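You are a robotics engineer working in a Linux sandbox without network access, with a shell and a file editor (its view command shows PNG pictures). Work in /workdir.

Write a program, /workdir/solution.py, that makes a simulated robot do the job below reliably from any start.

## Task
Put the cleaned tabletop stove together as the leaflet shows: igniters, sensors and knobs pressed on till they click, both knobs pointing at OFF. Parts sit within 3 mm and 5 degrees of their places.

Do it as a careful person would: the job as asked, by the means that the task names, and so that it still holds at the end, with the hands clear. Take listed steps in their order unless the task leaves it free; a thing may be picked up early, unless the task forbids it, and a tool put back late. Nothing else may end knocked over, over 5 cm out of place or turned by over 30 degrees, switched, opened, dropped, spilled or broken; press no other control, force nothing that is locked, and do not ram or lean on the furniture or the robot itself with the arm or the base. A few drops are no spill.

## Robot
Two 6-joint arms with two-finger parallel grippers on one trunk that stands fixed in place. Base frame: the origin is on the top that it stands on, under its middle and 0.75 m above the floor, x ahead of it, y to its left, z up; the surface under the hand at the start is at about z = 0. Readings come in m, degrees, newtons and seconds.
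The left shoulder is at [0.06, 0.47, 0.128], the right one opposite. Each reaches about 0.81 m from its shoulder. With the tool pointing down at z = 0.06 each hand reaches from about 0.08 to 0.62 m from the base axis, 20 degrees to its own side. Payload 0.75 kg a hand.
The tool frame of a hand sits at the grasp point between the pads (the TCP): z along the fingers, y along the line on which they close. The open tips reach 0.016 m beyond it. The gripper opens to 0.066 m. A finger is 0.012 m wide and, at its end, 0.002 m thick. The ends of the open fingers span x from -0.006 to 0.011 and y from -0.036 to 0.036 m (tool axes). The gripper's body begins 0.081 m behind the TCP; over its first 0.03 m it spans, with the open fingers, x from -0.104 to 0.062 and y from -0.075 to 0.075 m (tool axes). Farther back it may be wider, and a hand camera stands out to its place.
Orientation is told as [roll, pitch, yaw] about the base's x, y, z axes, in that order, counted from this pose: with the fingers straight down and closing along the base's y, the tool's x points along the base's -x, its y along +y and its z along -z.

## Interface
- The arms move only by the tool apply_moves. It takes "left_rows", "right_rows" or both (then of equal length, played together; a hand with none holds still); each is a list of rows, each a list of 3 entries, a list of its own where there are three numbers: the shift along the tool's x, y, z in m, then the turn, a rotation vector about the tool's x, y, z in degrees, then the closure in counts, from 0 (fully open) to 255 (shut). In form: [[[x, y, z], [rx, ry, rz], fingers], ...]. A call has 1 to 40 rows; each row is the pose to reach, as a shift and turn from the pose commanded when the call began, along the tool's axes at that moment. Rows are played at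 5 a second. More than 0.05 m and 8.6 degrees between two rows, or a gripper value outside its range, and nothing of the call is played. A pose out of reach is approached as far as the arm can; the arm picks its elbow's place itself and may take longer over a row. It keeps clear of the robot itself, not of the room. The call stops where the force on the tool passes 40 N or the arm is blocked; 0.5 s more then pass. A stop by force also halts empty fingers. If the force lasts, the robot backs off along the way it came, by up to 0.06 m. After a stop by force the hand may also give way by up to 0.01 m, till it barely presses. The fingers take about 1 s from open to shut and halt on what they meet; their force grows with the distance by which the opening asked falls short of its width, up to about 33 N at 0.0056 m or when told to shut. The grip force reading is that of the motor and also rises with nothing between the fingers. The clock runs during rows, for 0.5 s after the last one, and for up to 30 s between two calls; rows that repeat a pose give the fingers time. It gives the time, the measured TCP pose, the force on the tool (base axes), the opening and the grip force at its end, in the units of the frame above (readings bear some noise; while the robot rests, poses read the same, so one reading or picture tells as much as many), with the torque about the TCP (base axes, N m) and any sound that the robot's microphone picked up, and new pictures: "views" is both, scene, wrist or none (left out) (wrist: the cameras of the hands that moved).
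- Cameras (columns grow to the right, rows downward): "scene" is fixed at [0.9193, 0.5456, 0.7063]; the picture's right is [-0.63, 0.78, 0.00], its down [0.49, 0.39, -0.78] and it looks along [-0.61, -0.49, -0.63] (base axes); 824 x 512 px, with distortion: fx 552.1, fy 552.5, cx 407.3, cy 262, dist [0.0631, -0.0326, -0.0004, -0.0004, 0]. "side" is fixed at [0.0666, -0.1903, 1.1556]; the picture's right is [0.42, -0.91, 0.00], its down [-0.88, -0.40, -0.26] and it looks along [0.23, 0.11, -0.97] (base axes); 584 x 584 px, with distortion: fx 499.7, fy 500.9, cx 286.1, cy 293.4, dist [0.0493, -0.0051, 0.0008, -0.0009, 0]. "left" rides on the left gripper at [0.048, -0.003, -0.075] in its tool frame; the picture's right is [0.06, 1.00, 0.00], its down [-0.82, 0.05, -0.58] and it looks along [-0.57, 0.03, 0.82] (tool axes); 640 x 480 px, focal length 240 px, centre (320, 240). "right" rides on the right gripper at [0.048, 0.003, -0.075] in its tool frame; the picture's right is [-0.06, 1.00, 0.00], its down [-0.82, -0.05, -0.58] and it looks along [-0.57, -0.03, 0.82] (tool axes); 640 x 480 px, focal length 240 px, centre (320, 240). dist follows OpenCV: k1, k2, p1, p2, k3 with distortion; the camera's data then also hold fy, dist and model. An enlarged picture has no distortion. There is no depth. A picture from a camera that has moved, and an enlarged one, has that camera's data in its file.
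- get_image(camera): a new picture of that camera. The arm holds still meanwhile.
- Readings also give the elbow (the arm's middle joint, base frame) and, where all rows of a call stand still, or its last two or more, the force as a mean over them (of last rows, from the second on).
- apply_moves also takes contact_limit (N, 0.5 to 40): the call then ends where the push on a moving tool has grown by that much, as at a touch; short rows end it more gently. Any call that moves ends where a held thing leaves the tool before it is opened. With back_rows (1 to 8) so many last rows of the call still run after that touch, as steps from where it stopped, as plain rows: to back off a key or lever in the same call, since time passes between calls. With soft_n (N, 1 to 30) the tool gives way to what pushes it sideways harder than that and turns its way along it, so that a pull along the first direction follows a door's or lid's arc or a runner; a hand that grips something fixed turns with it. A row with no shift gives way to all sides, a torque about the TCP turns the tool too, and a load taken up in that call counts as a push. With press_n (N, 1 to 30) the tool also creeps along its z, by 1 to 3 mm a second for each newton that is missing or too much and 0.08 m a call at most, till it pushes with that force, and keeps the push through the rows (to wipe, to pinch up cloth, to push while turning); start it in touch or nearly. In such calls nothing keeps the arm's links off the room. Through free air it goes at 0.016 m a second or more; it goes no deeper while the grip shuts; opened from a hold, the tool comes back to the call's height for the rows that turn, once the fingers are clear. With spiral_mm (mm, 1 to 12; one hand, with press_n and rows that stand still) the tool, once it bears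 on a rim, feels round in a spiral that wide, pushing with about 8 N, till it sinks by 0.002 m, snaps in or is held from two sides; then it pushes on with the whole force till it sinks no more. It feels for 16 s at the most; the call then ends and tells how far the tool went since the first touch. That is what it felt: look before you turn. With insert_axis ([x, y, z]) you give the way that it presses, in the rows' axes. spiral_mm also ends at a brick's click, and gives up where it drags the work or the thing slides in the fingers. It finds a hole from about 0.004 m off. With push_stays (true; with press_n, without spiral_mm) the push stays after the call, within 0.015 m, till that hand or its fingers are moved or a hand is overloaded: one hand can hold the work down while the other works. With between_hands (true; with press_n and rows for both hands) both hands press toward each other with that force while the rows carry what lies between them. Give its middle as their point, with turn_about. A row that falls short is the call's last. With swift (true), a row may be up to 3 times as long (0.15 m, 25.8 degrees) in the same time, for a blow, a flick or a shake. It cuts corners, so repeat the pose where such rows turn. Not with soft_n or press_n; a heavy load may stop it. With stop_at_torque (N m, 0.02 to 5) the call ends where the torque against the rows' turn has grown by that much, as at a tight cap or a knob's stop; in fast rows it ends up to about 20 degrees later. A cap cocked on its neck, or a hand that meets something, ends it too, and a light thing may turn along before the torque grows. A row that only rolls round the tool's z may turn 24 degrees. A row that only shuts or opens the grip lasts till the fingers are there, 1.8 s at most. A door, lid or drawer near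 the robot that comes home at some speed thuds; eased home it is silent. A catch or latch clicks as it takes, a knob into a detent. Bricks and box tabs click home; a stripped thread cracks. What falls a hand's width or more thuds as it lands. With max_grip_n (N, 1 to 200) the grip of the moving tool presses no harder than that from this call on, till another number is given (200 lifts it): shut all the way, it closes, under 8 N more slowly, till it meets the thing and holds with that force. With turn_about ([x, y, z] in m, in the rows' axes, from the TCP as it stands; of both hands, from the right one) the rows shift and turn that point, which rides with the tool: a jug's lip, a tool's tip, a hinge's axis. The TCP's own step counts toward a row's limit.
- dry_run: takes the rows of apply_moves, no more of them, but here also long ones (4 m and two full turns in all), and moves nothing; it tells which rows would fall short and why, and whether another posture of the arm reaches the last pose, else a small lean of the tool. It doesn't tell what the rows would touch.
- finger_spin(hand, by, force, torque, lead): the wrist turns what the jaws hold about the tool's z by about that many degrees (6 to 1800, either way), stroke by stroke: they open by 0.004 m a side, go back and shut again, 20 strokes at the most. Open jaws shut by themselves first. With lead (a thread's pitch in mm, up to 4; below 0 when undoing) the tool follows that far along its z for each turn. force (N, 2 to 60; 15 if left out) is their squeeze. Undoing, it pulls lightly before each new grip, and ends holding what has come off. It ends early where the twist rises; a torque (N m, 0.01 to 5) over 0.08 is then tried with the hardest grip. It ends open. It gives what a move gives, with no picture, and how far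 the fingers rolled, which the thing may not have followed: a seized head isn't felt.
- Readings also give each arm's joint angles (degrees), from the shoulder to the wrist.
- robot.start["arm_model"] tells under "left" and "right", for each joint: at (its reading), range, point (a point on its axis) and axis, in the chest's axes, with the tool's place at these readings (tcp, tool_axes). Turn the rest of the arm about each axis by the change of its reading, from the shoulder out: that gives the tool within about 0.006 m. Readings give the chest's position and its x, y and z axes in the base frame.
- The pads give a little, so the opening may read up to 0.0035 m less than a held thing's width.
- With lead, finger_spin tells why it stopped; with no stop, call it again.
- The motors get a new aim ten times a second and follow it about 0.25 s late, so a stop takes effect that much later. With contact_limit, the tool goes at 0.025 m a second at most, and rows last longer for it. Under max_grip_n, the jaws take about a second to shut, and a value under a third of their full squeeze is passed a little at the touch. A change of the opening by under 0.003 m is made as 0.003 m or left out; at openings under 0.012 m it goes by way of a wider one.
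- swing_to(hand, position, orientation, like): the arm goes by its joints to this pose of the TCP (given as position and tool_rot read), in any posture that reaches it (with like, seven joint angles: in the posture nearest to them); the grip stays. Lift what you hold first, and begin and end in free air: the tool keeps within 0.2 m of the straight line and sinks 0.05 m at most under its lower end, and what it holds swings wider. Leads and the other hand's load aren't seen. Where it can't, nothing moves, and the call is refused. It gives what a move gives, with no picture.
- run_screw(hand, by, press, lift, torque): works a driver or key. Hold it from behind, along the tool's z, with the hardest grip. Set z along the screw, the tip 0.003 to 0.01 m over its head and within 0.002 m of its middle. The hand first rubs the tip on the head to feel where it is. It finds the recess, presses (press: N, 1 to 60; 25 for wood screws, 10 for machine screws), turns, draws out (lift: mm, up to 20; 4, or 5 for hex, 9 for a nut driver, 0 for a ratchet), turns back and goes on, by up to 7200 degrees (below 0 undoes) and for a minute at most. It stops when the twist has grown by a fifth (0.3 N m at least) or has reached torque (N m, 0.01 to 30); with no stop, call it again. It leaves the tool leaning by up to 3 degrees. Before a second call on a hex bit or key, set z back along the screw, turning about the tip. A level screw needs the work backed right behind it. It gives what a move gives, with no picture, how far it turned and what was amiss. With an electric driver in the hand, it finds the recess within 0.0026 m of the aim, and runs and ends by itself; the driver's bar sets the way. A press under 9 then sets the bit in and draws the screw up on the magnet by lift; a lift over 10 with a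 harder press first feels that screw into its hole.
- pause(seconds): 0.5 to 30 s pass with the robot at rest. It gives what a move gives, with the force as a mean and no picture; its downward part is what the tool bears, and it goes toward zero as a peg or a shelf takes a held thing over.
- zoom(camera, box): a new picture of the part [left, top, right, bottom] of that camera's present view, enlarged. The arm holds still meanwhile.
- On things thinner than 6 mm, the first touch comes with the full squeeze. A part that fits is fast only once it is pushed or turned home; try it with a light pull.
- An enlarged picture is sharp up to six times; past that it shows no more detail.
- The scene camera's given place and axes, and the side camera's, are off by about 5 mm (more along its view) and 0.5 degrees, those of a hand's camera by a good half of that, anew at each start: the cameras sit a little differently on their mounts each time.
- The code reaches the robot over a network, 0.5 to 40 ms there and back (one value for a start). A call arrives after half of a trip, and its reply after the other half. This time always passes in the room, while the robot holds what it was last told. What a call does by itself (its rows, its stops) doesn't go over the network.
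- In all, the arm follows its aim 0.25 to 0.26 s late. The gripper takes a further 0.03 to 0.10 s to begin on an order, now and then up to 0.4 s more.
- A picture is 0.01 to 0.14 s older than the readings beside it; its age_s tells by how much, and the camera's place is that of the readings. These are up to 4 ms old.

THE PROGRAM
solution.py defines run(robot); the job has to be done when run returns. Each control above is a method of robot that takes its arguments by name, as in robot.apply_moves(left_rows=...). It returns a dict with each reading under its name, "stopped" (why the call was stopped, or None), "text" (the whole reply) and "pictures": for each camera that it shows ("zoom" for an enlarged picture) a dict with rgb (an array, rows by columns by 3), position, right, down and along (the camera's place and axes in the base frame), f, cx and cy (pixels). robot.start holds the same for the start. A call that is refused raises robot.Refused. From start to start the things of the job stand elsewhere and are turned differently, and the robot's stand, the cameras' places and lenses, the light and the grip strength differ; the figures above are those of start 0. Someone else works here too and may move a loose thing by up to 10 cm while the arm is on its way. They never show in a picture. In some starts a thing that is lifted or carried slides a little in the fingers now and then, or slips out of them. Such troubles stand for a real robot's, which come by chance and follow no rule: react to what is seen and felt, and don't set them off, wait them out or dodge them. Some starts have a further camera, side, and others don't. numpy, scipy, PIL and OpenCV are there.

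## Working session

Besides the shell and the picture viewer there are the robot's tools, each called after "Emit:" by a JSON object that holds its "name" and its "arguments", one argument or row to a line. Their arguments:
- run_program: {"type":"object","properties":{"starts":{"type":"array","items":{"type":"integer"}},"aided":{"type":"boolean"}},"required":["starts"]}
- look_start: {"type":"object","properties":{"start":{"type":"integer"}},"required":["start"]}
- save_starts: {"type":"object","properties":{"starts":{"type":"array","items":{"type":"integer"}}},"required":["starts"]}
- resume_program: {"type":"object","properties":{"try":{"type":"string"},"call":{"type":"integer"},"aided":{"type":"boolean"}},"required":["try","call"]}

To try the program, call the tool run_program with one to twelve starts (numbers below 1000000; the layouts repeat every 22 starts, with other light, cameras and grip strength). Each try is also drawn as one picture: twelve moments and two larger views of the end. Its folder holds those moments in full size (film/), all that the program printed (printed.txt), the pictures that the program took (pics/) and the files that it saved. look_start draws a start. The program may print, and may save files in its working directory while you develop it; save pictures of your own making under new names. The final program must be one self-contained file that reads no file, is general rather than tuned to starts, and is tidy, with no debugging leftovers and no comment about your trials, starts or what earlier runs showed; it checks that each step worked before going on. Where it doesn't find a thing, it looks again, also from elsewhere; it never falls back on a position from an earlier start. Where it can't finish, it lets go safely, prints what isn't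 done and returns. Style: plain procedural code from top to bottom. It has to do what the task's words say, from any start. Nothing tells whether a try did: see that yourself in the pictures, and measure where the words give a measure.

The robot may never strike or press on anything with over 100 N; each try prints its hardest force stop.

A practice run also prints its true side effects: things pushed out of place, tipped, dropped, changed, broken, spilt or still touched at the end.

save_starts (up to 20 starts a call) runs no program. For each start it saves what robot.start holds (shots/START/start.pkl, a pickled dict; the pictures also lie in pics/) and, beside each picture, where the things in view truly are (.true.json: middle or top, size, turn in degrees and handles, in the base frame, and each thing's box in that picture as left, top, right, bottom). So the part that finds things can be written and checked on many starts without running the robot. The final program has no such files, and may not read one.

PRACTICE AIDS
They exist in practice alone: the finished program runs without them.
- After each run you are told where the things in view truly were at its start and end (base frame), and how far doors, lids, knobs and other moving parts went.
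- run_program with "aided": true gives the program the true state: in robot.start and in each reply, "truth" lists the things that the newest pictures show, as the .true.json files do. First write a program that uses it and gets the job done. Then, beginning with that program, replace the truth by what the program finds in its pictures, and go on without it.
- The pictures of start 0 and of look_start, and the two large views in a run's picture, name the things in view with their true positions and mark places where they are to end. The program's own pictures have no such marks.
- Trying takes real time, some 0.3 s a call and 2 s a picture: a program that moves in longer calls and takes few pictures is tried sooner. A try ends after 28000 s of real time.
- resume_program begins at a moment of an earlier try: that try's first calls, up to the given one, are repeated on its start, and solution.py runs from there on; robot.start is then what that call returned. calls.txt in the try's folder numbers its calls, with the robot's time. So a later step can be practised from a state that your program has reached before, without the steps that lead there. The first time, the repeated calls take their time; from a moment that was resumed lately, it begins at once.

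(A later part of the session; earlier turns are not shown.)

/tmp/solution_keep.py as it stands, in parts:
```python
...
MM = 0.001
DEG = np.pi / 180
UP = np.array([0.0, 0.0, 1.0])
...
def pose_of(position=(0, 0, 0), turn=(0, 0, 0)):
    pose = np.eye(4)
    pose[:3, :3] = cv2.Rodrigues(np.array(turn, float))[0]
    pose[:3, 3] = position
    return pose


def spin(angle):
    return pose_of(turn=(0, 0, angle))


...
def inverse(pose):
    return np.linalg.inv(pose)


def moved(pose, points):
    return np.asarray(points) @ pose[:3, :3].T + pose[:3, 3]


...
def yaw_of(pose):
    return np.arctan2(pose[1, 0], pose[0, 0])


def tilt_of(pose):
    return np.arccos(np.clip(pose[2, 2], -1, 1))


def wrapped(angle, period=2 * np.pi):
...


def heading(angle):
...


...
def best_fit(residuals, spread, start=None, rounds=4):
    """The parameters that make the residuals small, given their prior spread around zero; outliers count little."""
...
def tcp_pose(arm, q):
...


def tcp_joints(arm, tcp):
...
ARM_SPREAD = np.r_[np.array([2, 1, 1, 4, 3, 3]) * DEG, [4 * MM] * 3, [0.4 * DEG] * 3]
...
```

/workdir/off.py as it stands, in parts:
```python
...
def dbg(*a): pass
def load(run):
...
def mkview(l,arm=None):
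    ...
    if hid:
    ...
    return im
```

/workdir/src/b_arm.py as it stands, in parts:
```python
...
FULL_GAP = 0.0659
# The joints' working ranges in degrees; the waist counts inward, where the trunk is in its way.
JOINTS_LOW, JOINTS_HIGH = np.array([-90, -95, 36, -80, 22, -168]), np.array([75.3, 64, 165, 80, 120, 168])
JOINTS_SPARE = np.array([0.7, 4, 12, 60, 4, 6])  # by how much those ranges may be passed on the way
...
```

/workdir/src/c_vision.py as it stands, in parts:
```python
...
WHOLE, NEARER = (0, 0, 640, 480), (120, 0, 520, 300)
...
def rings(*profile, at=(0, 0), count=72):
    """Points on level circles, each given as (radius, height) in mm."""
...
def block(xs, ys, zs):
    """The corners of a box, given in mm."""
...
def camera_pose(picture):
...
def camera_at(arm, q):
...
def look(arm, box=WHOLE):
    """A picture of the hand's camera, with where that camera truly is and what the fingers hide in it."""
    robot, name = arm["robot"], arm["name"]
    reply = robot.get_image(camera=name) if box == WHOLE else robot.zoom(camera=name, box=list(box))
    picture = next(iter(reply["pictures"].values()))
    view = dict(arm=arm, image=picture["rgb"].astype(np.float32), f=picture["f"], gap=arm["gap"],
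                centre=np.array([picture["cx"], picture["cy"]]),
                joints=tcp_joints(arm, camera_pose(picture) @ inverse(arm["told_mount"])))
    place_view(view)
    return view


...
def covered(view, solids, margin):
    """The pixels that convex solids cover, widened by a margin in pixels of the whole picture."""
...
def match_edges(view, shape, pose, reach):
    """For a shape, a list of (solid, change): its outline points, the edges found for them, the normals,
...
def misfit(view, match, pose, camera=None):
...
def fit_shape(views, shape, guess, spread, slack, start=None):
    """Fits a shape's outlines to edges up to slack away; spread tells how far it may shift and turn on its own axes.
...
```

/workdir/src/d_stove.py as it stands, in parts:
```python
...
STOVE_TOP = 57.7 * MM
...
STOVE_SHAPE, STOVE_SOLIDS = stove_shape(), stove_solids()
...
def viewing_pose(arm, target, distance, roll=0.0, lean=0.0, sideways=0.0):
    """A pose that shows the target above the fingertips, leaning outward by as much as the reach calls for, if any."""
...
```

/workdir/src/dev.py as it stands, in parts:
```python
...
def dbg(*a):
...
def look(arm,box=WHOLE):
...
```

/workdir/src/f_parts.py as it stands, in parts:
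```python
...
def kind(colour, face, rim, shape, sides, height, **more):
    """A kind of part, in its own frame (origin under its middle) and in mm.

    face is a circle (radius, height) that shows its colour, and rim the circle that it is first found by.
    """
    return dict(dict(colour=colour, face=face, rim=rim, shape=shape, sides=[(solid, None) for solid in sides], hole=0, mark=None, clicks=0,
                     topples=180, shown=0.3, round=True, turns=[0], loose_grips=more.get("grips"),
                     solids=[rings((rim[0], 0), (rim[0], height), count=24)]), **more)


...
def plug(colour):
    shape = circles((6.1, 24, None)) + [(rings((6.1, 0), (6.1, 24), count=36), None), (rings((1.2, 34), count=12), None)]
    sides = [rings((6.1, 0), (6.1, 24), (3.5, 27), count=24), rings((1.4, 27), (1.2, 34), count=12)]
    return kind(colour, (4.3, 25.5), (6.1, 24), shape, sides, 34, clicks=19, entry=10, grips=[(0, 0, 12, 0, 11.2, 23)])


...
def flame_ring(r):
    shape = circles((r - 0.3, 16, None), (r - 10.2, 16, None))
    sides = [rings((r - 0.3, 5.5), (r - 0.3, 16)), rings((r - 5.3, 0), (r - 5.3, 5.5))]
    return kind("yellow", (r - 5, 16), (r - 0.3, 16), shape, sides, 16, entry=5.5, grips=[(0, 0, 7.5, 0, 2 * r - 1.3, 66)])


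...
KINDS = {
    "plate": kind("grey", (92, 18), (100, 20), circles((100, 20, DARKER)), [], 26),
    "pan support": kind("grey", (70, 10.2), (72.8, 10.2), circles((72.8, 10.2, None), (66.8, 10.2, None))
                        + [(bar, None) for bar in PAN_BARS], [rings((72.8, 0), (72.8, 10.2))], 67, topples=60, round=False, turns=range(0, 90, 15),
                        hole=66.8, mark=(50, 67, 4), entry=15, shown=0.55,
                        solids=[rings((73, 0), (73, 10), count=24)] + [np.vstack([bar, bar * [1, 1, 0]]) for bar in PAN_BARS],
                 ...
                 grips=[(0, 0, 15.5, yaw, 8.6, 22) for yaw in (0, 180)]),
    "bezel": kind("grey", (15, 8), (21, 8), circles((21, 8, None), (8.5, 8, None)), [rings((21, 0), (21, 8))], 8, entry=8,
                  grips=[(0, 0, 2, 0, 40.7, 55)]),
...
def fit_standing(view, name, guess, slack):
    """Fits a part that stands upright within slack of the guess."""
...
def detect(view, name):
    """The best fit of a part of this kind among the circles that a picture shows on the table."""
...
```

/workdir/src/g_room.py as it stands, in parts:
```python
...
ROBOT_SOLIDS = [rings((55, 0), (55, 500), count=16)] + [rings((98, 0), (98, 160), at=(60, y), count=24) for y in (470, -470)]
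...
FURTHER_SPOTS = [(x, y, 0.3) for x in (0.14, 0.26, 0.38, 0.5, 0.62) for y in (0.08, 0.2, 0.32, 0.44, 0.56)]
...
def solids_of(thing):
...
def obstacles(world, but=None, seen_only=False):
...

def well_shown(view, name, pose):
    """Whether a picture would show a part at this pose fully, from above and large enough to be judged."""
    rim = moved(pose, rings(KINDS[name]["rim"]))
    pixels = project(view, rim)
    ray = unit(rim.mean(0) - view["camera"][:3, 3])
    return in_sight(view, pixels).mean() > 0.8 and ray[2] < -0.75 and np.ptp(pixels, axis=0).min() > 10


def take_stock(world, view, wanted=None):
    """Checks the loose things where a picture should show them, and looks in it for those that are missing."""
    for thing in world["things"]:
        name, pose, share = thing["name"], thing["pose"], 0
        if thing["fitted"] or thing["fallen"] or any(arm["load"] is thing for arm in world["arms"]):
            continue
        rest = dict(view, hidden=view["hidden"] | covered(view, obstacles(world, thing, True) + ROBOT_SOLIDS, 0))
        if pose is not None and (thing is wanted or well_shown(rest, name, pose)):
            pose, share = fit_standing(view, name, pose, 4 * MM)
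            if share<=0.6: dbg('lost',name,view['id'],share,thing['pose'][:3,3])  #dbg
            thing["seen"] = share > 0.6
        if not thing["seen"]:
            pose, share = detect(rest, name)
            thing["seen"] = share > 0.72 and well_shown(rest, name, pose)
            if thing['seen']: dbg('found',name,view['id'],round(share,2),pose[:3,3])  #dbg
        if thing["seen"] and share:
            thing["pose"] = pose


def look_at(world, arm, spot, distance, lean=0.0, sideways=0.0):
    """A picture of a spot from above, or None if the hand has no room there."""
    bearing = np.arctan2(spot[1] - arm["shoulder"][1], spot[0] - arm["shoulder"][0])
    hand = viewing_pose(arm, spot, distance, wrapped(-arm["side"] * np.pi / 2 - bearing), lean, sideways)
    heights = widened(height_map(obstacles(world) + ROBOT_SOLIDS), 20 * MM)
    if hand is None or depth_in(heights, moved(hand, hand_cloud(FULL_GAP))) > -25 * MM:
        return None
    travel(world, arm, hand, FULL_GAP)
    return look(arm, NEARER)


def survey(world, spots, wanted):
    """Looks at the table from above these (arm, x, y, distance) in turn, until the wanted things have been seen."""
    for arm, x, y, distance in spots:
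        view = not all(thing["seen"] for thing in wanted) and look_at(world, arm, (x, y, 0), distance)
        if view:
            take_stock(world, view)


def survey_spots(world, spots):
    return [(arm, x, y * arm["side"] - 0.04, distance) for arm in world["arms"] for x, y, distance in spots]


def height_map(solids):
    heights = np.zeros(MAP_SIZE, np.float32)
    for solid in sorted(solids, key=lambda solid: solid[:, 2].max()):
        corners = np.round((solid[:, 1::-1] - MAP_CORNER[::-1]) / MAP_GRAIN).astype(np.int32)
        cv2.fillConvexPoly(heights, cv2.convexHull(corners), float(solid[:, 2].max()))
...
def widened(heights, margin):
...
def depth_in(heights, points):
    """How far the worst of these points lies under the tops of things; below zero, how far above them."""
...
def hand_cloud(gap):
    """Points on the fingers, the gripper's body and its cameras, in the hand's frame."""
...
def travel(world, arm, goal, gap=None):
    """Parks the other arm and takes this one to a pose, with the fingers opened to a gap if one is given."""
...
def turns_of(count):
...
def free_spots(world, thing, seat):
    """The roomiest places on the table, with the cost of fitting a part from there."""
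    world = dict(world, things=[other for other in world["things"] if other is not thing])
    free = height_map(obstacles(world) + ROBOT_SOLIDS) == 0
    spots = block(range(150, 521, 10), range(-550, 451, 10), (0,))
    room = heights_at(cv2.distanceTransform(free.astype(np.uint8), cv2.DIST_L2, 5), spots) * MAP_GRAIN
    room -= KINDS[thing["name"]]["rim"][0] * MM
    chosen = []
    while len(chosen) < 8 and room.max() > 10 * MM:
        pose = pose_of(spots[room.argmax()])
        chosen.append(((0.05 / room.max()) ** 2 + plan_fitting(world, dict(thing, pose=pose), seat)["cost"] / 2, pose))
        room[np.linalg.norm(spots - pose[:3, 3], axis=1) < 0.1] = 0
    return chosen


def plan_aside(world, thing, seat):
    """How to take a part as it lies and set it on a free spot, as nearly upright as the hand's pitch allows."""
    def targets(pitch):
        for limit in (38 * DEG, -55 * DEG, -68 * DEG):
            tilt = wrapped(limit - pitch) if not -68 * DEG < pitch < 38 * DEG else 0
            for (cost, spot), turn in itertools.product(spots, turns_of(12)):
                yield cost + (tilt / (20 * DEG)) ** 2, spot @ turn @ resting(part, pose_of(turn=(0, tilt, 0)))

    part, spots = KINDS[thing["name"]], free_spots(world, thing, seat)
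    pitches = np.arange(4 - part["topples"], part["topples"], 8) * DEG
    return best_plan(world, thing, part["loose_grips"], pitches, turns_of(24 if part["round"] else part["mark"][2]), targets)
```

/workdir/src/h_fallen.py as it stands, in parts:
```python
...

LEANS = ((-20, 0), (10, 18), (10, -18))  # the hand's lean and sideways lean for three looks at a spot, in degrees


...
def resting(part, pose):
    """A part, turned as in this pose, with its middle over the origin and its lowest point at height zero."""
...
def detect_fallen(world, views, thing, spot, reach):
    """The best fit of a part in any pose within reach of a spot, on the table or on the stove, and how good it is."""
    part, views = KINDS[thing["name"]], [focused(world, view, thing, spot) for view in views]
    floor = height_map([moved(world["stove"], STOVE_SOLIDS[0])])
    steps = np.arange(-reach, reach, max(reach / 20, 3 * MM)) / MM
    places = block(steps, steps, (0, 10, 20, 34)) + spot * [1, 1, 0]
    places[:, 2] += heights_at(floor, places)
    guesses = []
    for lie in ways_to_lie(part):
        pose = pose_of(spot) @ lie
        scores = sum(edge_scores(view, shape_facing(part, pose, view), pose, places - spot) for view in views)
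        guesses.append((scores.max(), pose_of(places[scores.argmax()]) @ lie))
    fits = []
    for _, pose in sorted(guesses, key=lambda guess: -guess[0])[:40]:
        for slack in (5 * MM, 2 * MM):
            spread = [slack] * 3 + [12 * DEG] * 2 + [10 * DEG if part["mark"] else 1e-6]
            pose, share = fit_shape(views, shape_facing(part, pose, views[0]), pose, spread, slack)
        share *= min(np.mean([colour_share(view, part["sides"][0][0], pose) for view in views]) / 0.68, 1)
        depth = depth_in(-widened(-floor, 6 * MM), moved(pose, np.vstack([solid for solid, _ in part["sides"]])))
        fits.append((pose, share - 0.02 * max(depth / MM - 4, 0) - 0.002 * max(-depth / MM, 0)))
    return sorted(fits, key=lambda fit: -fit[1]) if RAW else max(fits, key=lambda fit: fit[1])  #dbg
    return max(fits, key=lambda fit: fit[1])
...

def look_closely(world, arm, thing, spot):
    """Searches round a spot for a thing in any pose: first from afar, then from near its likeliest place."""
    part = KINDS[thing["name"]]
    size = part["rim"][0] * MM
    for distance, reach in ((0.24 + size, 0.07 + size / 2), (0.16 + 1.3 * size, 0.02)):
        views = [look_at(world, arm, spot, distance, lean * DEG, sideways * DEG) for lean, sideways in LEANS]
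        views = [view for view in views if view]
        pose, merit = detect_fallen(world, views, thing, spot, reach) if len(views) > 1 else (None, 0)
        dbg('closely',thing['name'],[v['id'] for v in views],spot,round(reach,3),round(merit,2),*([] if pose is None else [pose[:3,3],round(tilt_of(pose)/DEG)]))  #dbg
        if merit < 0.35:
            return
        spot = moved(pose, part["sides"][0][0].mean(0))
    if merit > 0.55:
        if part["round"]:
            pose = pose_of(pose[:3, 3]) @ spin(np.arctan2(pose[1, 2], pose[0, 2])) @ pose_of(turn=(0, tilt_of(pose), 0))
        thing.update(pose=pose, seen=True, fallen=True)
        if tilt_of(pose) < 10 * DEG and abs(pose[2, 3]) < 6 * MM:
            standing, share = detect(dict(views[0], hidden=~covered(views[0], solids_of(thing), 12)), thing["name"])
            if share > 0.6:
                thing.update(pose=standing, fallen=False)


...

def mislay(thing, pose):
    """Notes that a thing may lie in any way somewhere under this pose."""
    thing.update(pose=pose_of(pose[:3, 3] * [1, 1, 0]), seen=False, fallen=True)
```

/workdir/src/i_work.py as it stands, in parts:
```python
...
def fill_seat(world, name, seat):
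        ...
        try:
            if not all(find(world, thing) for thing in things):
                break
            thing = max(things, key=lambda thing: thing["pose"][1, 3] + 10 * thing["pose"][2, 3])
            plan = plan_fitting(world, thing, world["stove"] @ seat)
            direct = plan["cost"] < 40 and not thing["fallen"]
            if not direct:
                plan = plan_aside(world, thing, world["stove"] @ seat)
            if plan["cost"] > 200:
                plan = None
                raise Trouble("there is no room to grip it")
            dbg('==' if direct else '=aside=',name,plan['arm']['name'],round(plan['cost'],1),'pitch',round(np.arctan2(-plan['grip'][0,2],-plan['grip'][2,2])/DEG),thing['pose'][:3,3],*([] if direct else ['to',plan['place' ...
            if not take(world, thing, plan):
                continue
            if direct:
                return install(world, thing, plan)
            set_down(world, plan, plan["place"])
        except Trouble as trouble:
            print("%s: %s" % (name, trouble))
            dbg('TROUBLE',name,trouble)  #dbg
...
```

```bash
cd /workdir && cat > tmp/wm2.py <<'E'
import sys,glob; sys.path.insert(0,'/workdir')
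from off import *
for r in sorted(glob.glob('runs/023_*'))[:9]:
    L=load(r)
    for name in('left','right'):
        V=[l for l in L['views'] if l['arm']['name']==name]; arm=V[0]['arm']
        C=np.array([tcp_pose(arm,l['joints'])@arm['told_mount'] for l in V]); T=np.array([tcp_pose(arm,l['arm']['joints']) for l in V])
        A=np.concatenate([np.c_[np.eye(3),t[:3,:3]] for t in T]); b=(C[:,:3,3]-(T@arm['told_mount'])[:,:3,3]).ravel()
        x=np.linalg.lstsq(A,b,rcond=None)[0]; W=x[:3]
        n=7; x7=np.linalg.solve(A[:3*n].T@A[:3*n]+np.eye(6)*.01,A[:3*n].T@b[:3*n])
        # waist lag, from readings and with W added
        M=[m for m in L['moves'] if m['name']==name]; lag=[]; lag2=[]; J=[]
        for m,nx in zip(M,M[1:]):
            if nx['aim'] is None or abs(m['reply'][name+'_contact_force'][2])>4: continue
            q2=tcp_joints(arm,pose_of(W)@tcp_pose(arm,m['joints']))
            lag.append(m['joints']-nx['aim']); lag2.append(q2-nx['aim']); ja=np.array(m['reply'][name+'_joint angles']); J.append([(m['joints'][0]/DEG*-arm['side']-ja[0]),(q2[0]/DEG*-arm['side']-ja[0]),m['joints'][2]/DEG-ja[3],q2[2]/DEG-ja[3]])
        print(r[-2:],name[0],'W',(W/MM).round(1),'W7',(x7[:3]/MM).round(1),'lag',(np.median(lag,0)/DEG).round(2)[:3],'with W',(np.median(lag2,0)/DEG).round(2)[:3],'vs joint readings',np.mean(J,0).round(2),np.std(J,0).round(2))
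E
python3 tmp/wm2.py
```

```text
66 l W [-0.5 -0.2 -0.3] W7 [-0.5 -0.2 -0.1] lag [-0.    0.57  0.22] with W [-0.06  0.53  0.31] vs joint readings [-0.    0.05  0.    0.1 ] [0.04 0.05 0.07 0.08]
66 r W [ 0.8  1.2 -0.9] W7 [ 0.7  1.1 -0.6] lag [0.   0.45 0.18] with W [ 0.06  0.74 -0.06] vs joint readings [-0.    0.08  0.01 -0.25] [0.04 0.11 0.06 0.16]
67 l W [ 0.3 -0.6 -0.5] W7 [ 0.3 -0.6 -0.8] lag [-0.02  0.62  0.29] with W [-0.1   0.7   0.29] vs joint readings [-0.02  0.07  0.   -0.02] [0.05 0.08 0.07 0.12]
67 r W [-1.3  0.8 -1. ] W7 [-1.4  0.8 -1.2] lag [0.02 0.49 0.35] with W [0.21 0.39 0.69] vs joint readings [-0.01  0.17 -0.    0.35] [0.04 0.12 0.05 0.19]
68 l W [-0.5  0.2 -0.6] W7 [-0.6  0.2 -0.4] lag [0.03 0.41 0.28] with W [0.   0.33 0.52] vs joint readings [-0.    0.01  0.01  0.27] [0.04 0.06 0.07 0.11]
68 r W [ 1.5  0.4 -1. ] W7 [ 1.5  0.4 -1.4] lag [-0.    0.48  0.16] with W [-0.08  0.8  -0.09] vs joint readings [-0.01 -0.06  0.   -0.27] [0.04 0.11 0.06 0.16]
69 l W [-0.6 -0.4 -0.6] W7 [-0.7 -0.2 -0.3] lag [-0.01  0.46  0.25] with W [-0.09  0.43  0.4 ] vs joint readings [-0.01  0.08  0.01  0.15] [0.03 0.04 0.07 0.09]
69 r W [ 0.7  1.7 -0.9] W7 [ 0.6  1.7 -1. ] lag [0.03 0.48 0.19] with W [ 0.12  0.83 -0.15] vs joint readings [ 0.    0.1  -0.   -0.36] [0.04 0.13 0.06 0.26]
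70 l W [ 0.5 -0.4 -0.4] W7 [ 0.5 -0.4 -0.6] lag [-0.01  0.62  0.25] with W [-0.01  0.77  0.12] vs joint readings [-0.    0.01  0.   -0.15] [0.04 0.07 0.07 0.11]
70 r W [-1.7  0.1 -1.3] W7 [-1.7  0.1 -1.3] lag [-0.02  0.43  0.15] with W [0.13 0.29 0.65] vs joint readings [-0.    0.15  0.01  0.5 ] [0.04 0.1  0.06 0.16]
71 l W [-0.6 -0.1 -0.5] W7 [-0.7  0.1 -0.1] lag [0.01 0.44 0.15] with W [-0.05  0.4   0.3 ] vs joint readings [0.   0.06 0.   0.19] [0.04 0.06 0.07 0.09]
71 r W [ 1.2  1.2 -1. ] W7 [ 1.1  1.2 -0.9] lag [0.01 0.45 0.22] with W [ 0.02  0.81 -0.13] vs joint readings [-0.    0.04  0.   -0.33] [0.04 0.15 0.06 0.2 ]
72 l W [ 0.4  0.1 -0.2] W7 [ 0.5  0.1 -0.3] lag [0.03 0.62 0.3 ] with W [0.08 0.69 0.26] vs joint readings [-0.   -0.05  0.01 -0.02] [0.04 0.04 0.06 0.07]
72 r W [-0.7 -0.9 -0.5] W7 [-0.7 -0.8 -0.8] lag [-0.01  0.5   0.11] with W [-0.05  0.34  0.45] vs joint readings [ 0.   -0.04  0.    0.36] [0.04 0.1  0.06 0.14]
73 l W [-0.5 -0.3 -0.5] W7 [-0.4 -0.4 -0.4] lag [0.02 0.55 0.19] with W [-0.05  0.53  0.32] vs joint readings [-0.    0.07  0.    0.1 ] [0.03 0.04 0.07 0.09]
73 r W [ 0.5  1.6 -0.9] W7 [ 0.5  1.6 -0.9] lag [-0.    0.41  0.19] with W [ 0.13  0.69 -0.02] vs joint readings [ 0.    0.16  0.01 -0.23] [0.04 0.13 0.06 0.2 ]
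75 l W [-0.6  0.3 -0.5] W7 [-0.7  0.5 -0.1] lag [0.01 0.51 0.4 ] with W [0.03 0.37 0.63] vs joint readings [-0.   -0.04  0.01  0.3 ] [0.05 0.1  0.07 0.16]
75 r W [ 1.8  0.3 -1.1] W7 [ 2.   0.3 -0.9] lag [0.01 0.44 0.32] with W [-0.02  0.77  0.19] vs joint readings [-0.01 -0.03  0.   -0.16] [0.04 0.18 0.06 0.18]
```

```bash
cd /workdir && cat > tmp/wm3.py <<'E'
import sys,glob; sys.path.insert(0,'/workdir')
from off import *
import off
for r in sys.argv[1:]:
    L=load(r); st=L['stove']
    cal=[l for l in L['views'] if l['caller']=='look_from']
    hov=[l for l in L['views'] if l['caller']=='measure_load' and l['load'] in('igniter','flame sensor')]
    arms={n:dict([l for l in L['views'] if l['arm']['name']==n][-1]['arm']) for n in('left','right')}
    def prep(ls):
        out=[]
        for l in ls:
            v=mkview(l,arms[l['arm']['name']])
            if l['load']: v['hidden']|=covered(v,[moved(v['hand']@l['arm']['in_hand'],s) for s in KINDS[l['load']]['solids']],8)
            p,sh=fit_shape([v],STOVE_SHAPE,st,[.01]*3+[.03]*3,.004)
            if sh>.55: v['match']=match_edges(v,STOVE_SHAPE,p,2); v['read']=l['arm']['joints']; v['cam']=l['joints']; v['seen']=inverse(v['camera'])@p; out.append(v)
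        return out
    C,H=prep(cal),prep(hov); A=list(arms.values())
    for mode,sb in(('cam',1e-6),('read',1e-6),('read',1.5*MM)):
        def use(x):
            for arm,e,b in zip(A,x[4:28].reshape(-1,12),x[28:].reshape(2,3)): arm.update(offsets=e[:6],mount=arm['told_mount']@pose_of(e[6:9],e[9:]),base=pose_of(b))
            return pose_of(x[:3]+STOVE_TOP*UP,(0,0,x[3]))
        def res(x,V=C):
            s=use(x); return np.concatenate([misfit(v,v['match'],s,v['arm']['base']@camera_at(v['arm'],v[mode])) for v in V])
        x=np.zeros(34); x[:2]=st[:2,3]; x[3]=yaw_of(st)
        x=best_fit(res,np.r_[1,1,.3*MM,1,ARM_SPREAD,ARM_SPREAD,[sb]*6],x,6); e=res(x); s=use(x)
        D=[]
        for v in H:
            P=moved(v['hand'],(0,0,.03)); p=v['arm']['base']@camera_at(v['arm'],v['read'])@v['seen']; D.append((moved(p@inverse(s),P)-P)/MM)
        print(r[-2:],mode,sb>1e-5,'cal %.3f'%np.mean(np.log1p(e**2)),'hover err by readings',np.sqrt((np.array(D)**2).mean(0)).round(2),'max',np.abs(D).max(0).round(1),'base',(x[28:]/MM).round(1),'stove',(x[:3]/MM).round(1))
E
python3 tmp/wm3.py 023_start66 023_start67 023_start70 023_start71 025_start88 025_start93
```

```text
66 cam False cal 0.206 hover err by readings [1.91 0.77 0.31] max [2.5 1.2 0.5] base [-0.  0. -0.  0. -0.  0.] stove [429.3 -58.6  -0.1]
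66 read False cal 0.209 hover err by readings [0.24 0.23 0.19] max [0.4 0.4 0.3] base [-0. -0. -0.  0.  0. -0.] stove [428.1 -59.4   0.2]
66 read True cal 0.208 hover err by readings [0.29 0.21 0.19] max [0.5 0.4 0.3] base [-0.1 -0.3 -0.6  0.   0.6 -0.6] stove [428.5 -59.2   0. ]
67 cam False cal 0.249 hover err by readings [1.33 1.97 0.35] max [1.9 2.4 0.7] base [-0. -0. -0.  0.  0.  0.] stove [426.3 -58.   -0.2]
67 read False cal 0.246 hover err by readings [0.25 0.13 0.28] max [0.6 0.2 0.6] base [-0. -0. -0.  0.  0.  0.] stove [426.3 -57.2   0.3]
67 read True cal 0.240 hover err by readings [0.26 0.22 0.26] max [0.6 0.3 0.6] base [-0.2 -1.1 -2.4  0.   1.3  0. ] stove [427.3 -56.9   0.1]
70 cam False cal 0.275 hover err by readings [1.64 1.73 0.7 ] max [2.1 2.3 1.1] base [-0. -0. -0. -0.  0.  0.] stove [425.2 -53.   -0.4]
70 read False cal 0.275 hover err by readings [0.2  0.53 0.6 ] max [0.4 1.  0.9] base [-0. -0.  0.  0.  0. -0.] stove [425.4 -52.1   0.2]
70 read True cal 0.275 hover err by readings [0.16 0.54 0.59] max [0.2 1.  0.9] base [-0.1 -0.2  0.1  0.   0.3 -0.8] stove [425.6 -52.2   0. ]
71 cam False cal 0.230 hover err by readings [2.   0.62 0.7 ] max [2.6 1.  1.2] base [-0. -0.  0. -0.  0.  0.] stove [425.2 -53.3  -0.6]
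71 read False cal 0.239 hover err by readings [0.29 0.13 0.25] max [0.4 0.2 0.4] base [-0. -0.  0. -0.  0.  0.] stove [423.9 -54.6  -0.4]
71 read True cal 0.237 hover err by readings [0.44 0.16 0.24] max [0.9 0.2 0.4] base [ 0.  -0.7  0.4 -0.1  0.7  0.2] stove [424.6 -54.7  -0. ]
88 cam False cal 0.276 hover err by readings [1.03 2.77 0.28] max [1.2 3.2 0.7] base [-0.  0. -0. -0. -0.  0.] stove [428.2 -60.   -0.1]
88 read False cal 0.285 hover err by readings [0.36 0.17 0.2 ] max [0.5 0.4 0.6] base [-0.  0. -0. -0. -0.  0.] stove [427.5 -60.    0.2]
88 read True cal 0.283 hover err by readings [0.31 0.18 0.21] max [0.5 0.5 0.6] base [-0.4  0.4 -1.4 -0.   0.3  0.4] stove [427.2 -59.4   0. ]
93 cam False cal 0.250 hover err by readings [1.59 0.56 0.44] max [2.  0.8 0.9] base [-0. -0.  0. -0.  0.  0.] stove [424.8 -53.3  -0.5]
93 read False cal 0.231 hover err by readings [0.39 0.24 0.21] max [0.7 0.5 0.5] base [-0. -0. -0. -0.  0.  0.] stove [423.6 -54.1  -0.3]
93 read True cal 0.229 hover err by readings [0.45 0.24 0.18] max [0.8 0.5 0.4] base [-0.1 -0.5 -0.5 -0.   0.8  0.9] stove [424.2 -53.9  -0. ]
```

```bash
cd /workdir && python3 - <<'E'
p='src/c_vision.py'; s=open(p).read()
s=s.replace('''                centre=np.array([picture["cx"], picture["cy"]]),
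                joints=tcp_joints(arm, camera_pose(picture) @ inverse(arm["told_mount"])))''','''                centre=np.array([picture["cx"], picture["cy"]]), joints=arm["joints"])''')
open(p,'w').write(s)
E
for s in 90 91 88; do grep -B2 "reply:" runs/025_start$s/dbg.txt | cut -c1-330 | head -9; done; python3 - <<'E'
import sys; sys.path.insert(0,'/workdir')
from off import *
import re
for s in (90,91):
    L=load('025_start%d'%s); calls=[c for c,t in L['notes'] if 'reply:' in t][:3]
    for m0,m in zip(L['moves'],L['moves'][1:]):
        if m['call'] in calls: print(s,m['call'],m['name'],(m0['joints']/DEG).round(),'->',(m['joints']/DEG).round(),m['reply'][m['name']+'_position'],m['reply'][m['name']+'_tool_rot'])
E
```

```text
148   press [417.4  10.4  78.2] 15.7
149   press [417.4  10.4  78.2] 17.0
150    reply: None snap []
--
175   press [ 415.6 -175.7   78.6] 13.6
176   press [ 415.6 -175.7   78.5] 16.5
177    reply: None snap []
--
593 closely igniter [217, 218, 219] [0.455 0.446 0.007] 0.02 0.49 [0.461 0.469 0.007] 88
323 closely flame sensor [109, 110] [0.14 0.4  0.03] 0.073 0.0 [0.07  0.309 0.004] 46
323   truth False [([0.161, -0.104, 0.006], 90)]
328    reply: None None ["right hand out of reach, approached as far as the arm can: row 6 (row 6: the arm would meet the robot's body; short by 0.008 m and 2.0 degrees)"]
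--
533 closely flame sensor [187, 188] [0.14 0.4  0.03] 0.073 0.0 [0.074 0.308 0.005] 41
533   truth False [([0.161, -0.104, 0.006], 90)]
538    reply: None None ["right hand out of reach, approached as far as the arm can: row 6 (row 6: the arm would meet the robot's body; short by 0.007 m and 2.0 degrees)"]
--
743 closely flame sensor [265, 266] [0.14 0.4  0.03] 0.073 0.0 [0.076 0.307 0.004] 43
79 rests [ 0.4 -0.8  1.4] 6.1 -0.1
80   press [405.5   4.5  75.9] 15.0
81    reply: None snap []
--
106 rests [-0.5 -0.2  2.2] 12.5 1.2
107   press [ 403.6 -179.1   76.1] 15.7
108    reply: None snap []
--
135 rests [-0.7  0.6  3.2] 9.6 0.8
90 150 right [53. 42. 54.  1. 72. -8.] -> [53. 42. 54.  1. 72. -8.] [0.4076, 0.0004, 0.0866] [-1.2, -12.1, 61.5]
90 177 right [40. 24. 82. -1. 78. -6.] -> [40. 24. 82. -1. 77. -6.] [0.4073, -0.181, 0.0914] [-0.5, 4.0, 46.5]
90 598 right [ -57.  -16.  116.   -0.  103. -148.] -> [ -65.  -14.  115.    3.  103. -156.] [0.1526, -0.6428, 0.1947] [7.3, -23.6, 88.8]
91 328 right [ -57.  -16.  115.    2.   98. -147.] -> [ -65.  -14.  114.    6.   98. -154.] [0.169, -0.6591, 0.1929] [2.8, -18.8, 88.7]
91 538 right [ -57.  -16.  115.    2.   98. -147.] -> [ -65.  -14.  114.    6.   98. -155.] [0.1691, -0.6606, 0.1932] [2.6, -18.9, 88.6]
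91 748 right [ -57.  -16.  115.    2.   98. -147.] -> [ -65.  -14.  114.    6.   98. -154.] [0.1688, -0.6598, 0.1936] [2.8, -18.5, 88.7]
```

```bash
cd /workdir && python3 - <<'E'
p='src/b_arm.py'; s=open(p).read()
s=s.replace("np.array([-90, -95, 36","np.array([-58, -95, 36")
open(p,'w').write(s)

p='src/g_room.py'; s=open(p).read()
s=s.replace('''            pose, share = fit_standing(view, name, pose, 4 * MM)''','''            pose, share = fit_standing(view, name, standing(pose), 4 * MM)''')
s=s.replace('''def well_shown(''','''def standing(pose):
    return pose_of(pose[:3, 3] * [1, 1, 0]) @ spin(yaw_of(pose))


def well_shown(''')
a=s.index('def look_at'); b=s.index('def survey_spots')
s=s[:a]+'''def look_at(world, arm, spot, distance, lean=0.0, sideways=0.0):
    """A picture of a spot from above, from farther off if need be, or None if the hand cannot get there."""
    bearing = np.arctan2(spot[1] - arm["shoulder"][1], spot[0] - arm["shoulder"][0])
    heights = widened(height_map(obstacles(world) + ROBOT_SOLIDS), 20 * MM)
    for farther in (0, 0.03, 0.06):
        hand = viewing_pose(arm, spot, distance + farther, wrapped(-arm["side"] * np.pi / 2 - bearing), lean, sideways)
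        if hand is not None and depth_in(heights, moved(hand, hand_cloud(FULL_GAP))) < -25 * MM:
            try:
                travel(world, arm, hand, FULL_GAP)
            except Trouble as trouble:
                print("looking round: %s" % trouble)
                return None
            return look(arm, NEARER)
    return None


def survey(world, spots, wanted):
    """Looks at the table from above these (arm, x, y, distance) in turn, until the wanted things have been seen."""
    for arm, x, y, distance in spots:
        if all(thing["seen"] for thing in wanted):
            break
        view = look_at(world, arm, (x, y, 0), distance)
        if view:
            take_stock(world, view)


'''+s[b:]
s=s.replace("block(range(150, 521, 10), range(-550, 451, 10), (0,))","block(range(190, 521, 10), range(-480, 401, 10), (0,))")
a=s.index('    def targets(pitch):'); b=s.index('    part, spots = KINDS')
s=s[:a]+'''    def targets(pitch):
        tilts = [wrapped(limit * DEG - pitch) for limit in (38, -55, -68)] + [-np.sign(pitch) * np.pi / 2]
        for tilt in [0] if -68 * DEG < pitch < 38 * DEG else tilts:
            falls_over = part["rights"] < abs(tilt) / DEG < 89
            for (cost, spot), turn in itertools.product(spots, turns_of(12)):
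                yield cost + (tilt / (20 * DEG)) ** 2 + 100 * falls_over, spot @ turn @ resting(part, pose_of(turn=(0, tilt, 0)))

'''+s[b:]
open(p,'w').write(s)

p='src/f_parts.py'; s=open(p).read()
s=s.replace("topples=180, shown=0.3,","topples=180, rights=90, shown=0.3,")
s=s.replace("clicks=19, entry=10,","clicks=19, entry=10, rights=10,")
s=s.replace("rings((r - 5.3, 0), (r - 5.3, 5.5))]","rings((r - 5.3, 0), (r - 5.3, 5.5)), rings((r - 10.2, 0))]")
s=s.replace("[rings((21, 0), (21, 8))], 8, entry=8,","[rings((21, 0), (21, 8))], 8, entry=8, topples=90,")
open(p,'w').write(s)

p='src/h_fallen.py'; s=open(p).read()
s=s.replace('''LEANS = ((-20, 0), (10, 18), (10, -18))  # the hand's lean and sideways lean for three looks at a spot, in degrees
''','''# The hand's lean and sideways lean in degrees, for looks at a spot from several sides.
LEANS = ((-20, 0), (10, 18), (10, -18), (0, 0), (-10, -18), (-10, 18), (25, 0))
# Where to search, from the place at which a thing was lost.
AROUND = [np.zeros(3)] + [0.13 * ring * heading(k * np.pi / 3 / ring) for ring in (1, 2) for k in range(6 * ring)]
''')
s=s.replace('''    floor = height_map([moved(world["stove"], STOVE_SOLIDS[0])])
''','''    floor = height_map([moved(world["stove"], STOVE_SOLIDS[0])])
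    massive = [other for other in world["things"] if other["seen"] and not KINDS[other["name"]]["hole"]]
    cores = -widened(-height_map(obstacles(dict(world, things=massive), thing)), 6 * MM)
''')
s=s.replace("depth_in(-widened(-floor, 6 * MM), moved(","depth_in(cores, moved(")
s=s.replace("share - 0.02 * max(depth / MM - 4, 0)","share - 0.04 * max(depth / MM - 3, 0)")
a=s.index('def look_closely'); b=s.index('def mislay')
s=s[:a]+'''def looks_round(world, spot, distance):
    """Up to three pictures of a spot from different sides, by the nearer arm that can take at least two."""
    for arm in sorted(world["arms"], key=lambda arm: np.linalg.norm(arm["shoulder"] - spot)):
        views = (look_at(world, arm, spot, distance, lean * DEG, sideways * DEG) for lean, sideways in LEANS)
        views = list(itertools.islice(filter(None, views), 3))
        if len(views) > 1:
            return views
    return []


def look_closely(world, thing, spot):
    """Searches round a spot for a thing in any pose: first from afar, then from near its likeliest place."""
    part = KINDS[thing["name"]]
    size = part["rim"][0] * MM
    for distance, reach, needed in ((0.24 + size, 0.07 + size / 2, 0.42), (0.16 + 1.3 * size, 0.02, 0.58)):
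        views = looks_round(world, spot, distance)
        pose, merit = detect_fallen(world, views, thing, spot, reach) if views else (None, 0)
        dbg('closely',thing['name'],[v['id'] for v in views],spot,round(reach,3),round(merit,2),*([] if pose is None else [pose[:3,3],round(tilt_of(pose)/DEG)]))  #dbg
        if merit < needed:
            return
        spot = moved(pose, part["sides"][0][0].mean(0))
    if part["round"]:
        pose = pose_of(pose[:3, 3]) @ spin(np.arctan2(pose[1, 2], pose[0, 2])) @ pose_of(turn=(0, tilt_of(pose), 0))
    thing.update(pose=pose, seen=True, fallen=True)
    if tilt_of(pose) < 10 * DEG and abs(pose[2, 3]) < 5 * MM:
        pose, share = detect(dict(views[0], hidden=~covered(views[0], solids_of(thing), 12)), thing["name"])
        if share > 0.6:
            thing.update(pose=pose, fallen=False)


def find(world, thing):
    """Looks for a thing that is not in its known place, beginning where it was last seen; tells if it was found."""
    last = standing(thing["pose"])[:3, 3] if thing["pose"] is not None else np.array([0.3, 0, 0])
    if not thing["fallen"]:
        spots = [(arm, last[0], last[1], 0.33) for arm in world["arms"]] + survey_spots(world, FURTHER_SPOTS)
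        spots.sort(key=lambda spot: np.hypot(*(spot[1:3] - last[:2])) - 0.01 * spot[0]["side"] * spot[2])
        survey(world, spots, [thing])
    for spot in last + AROUND + 0.03 * UP:
        if not thing["seen"] and 0.08 < spot[0] < 0.66:
            look_closely(world, thing, spot)
    return thing["seen"]


'''+s[b:]
s=s.replace("thing.update(pose=pose_of(pose[:3, 3] * [1, 1, 0]), seen=False","thing.update(pose=standing(pose), seen=False")
open(p,'w').write(s)

p='src/i_work.py'; s=open(p).read()
s=s.replace('''            if plan["cost"] > 200:
                plan = None
''','''            if plan["cost"] > 200:
                mislay(thing, thing["pose"])
                plan = None
''')
open(p,'w').write(s)
E
./mk.sh && python3 tmp/ff.py 0 2 4 6 9 12 | cut -c1-150
```

```text
23 55 large burner base tilt 180 6.0s 0.78 0 d[ 2 -1 -1] t179 | 0.72 0 d[ 3 -2  3] t167 | 0.37 0 d[-2 -1  9] t154
26 62 large burner base tilt 48 5.8s 0.69 0 d[-2  3 -2] t47 | 0.59 0 d[-9 -8 10] t130 | 0.40 0 d[-13 -10  12] t118
26 74 large flame ring tilt 90 4.6s 0.43 0 d[-15   1  21] t92 | 0.40 0 d[-16  12   3] t108 | 0.39 0 d[-22   4  10] t94
23 49 drip ring tilt 33 3.1s 0.80 0 d[-2 -2 -1] t33 | 0.46 0 d[ -2 -10   5] t37 | 0.38 0 d[-7  2  3] t42
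22 30 flame sensor tilt 91 5.2s 0.80 0 d[ 3 -2 -3] t91 | 0.54 0 d[ 2 -3  0] t71 | 0.48 0 d[10 -6  6] t138
39 29 flame sensor tilt 90 5.5s 0.66 0 d[-1 -4  1] t86 | 0.60 0 d[-3  0  5] t73 | 0.56 0 d[ -2 -12   0] t72
```

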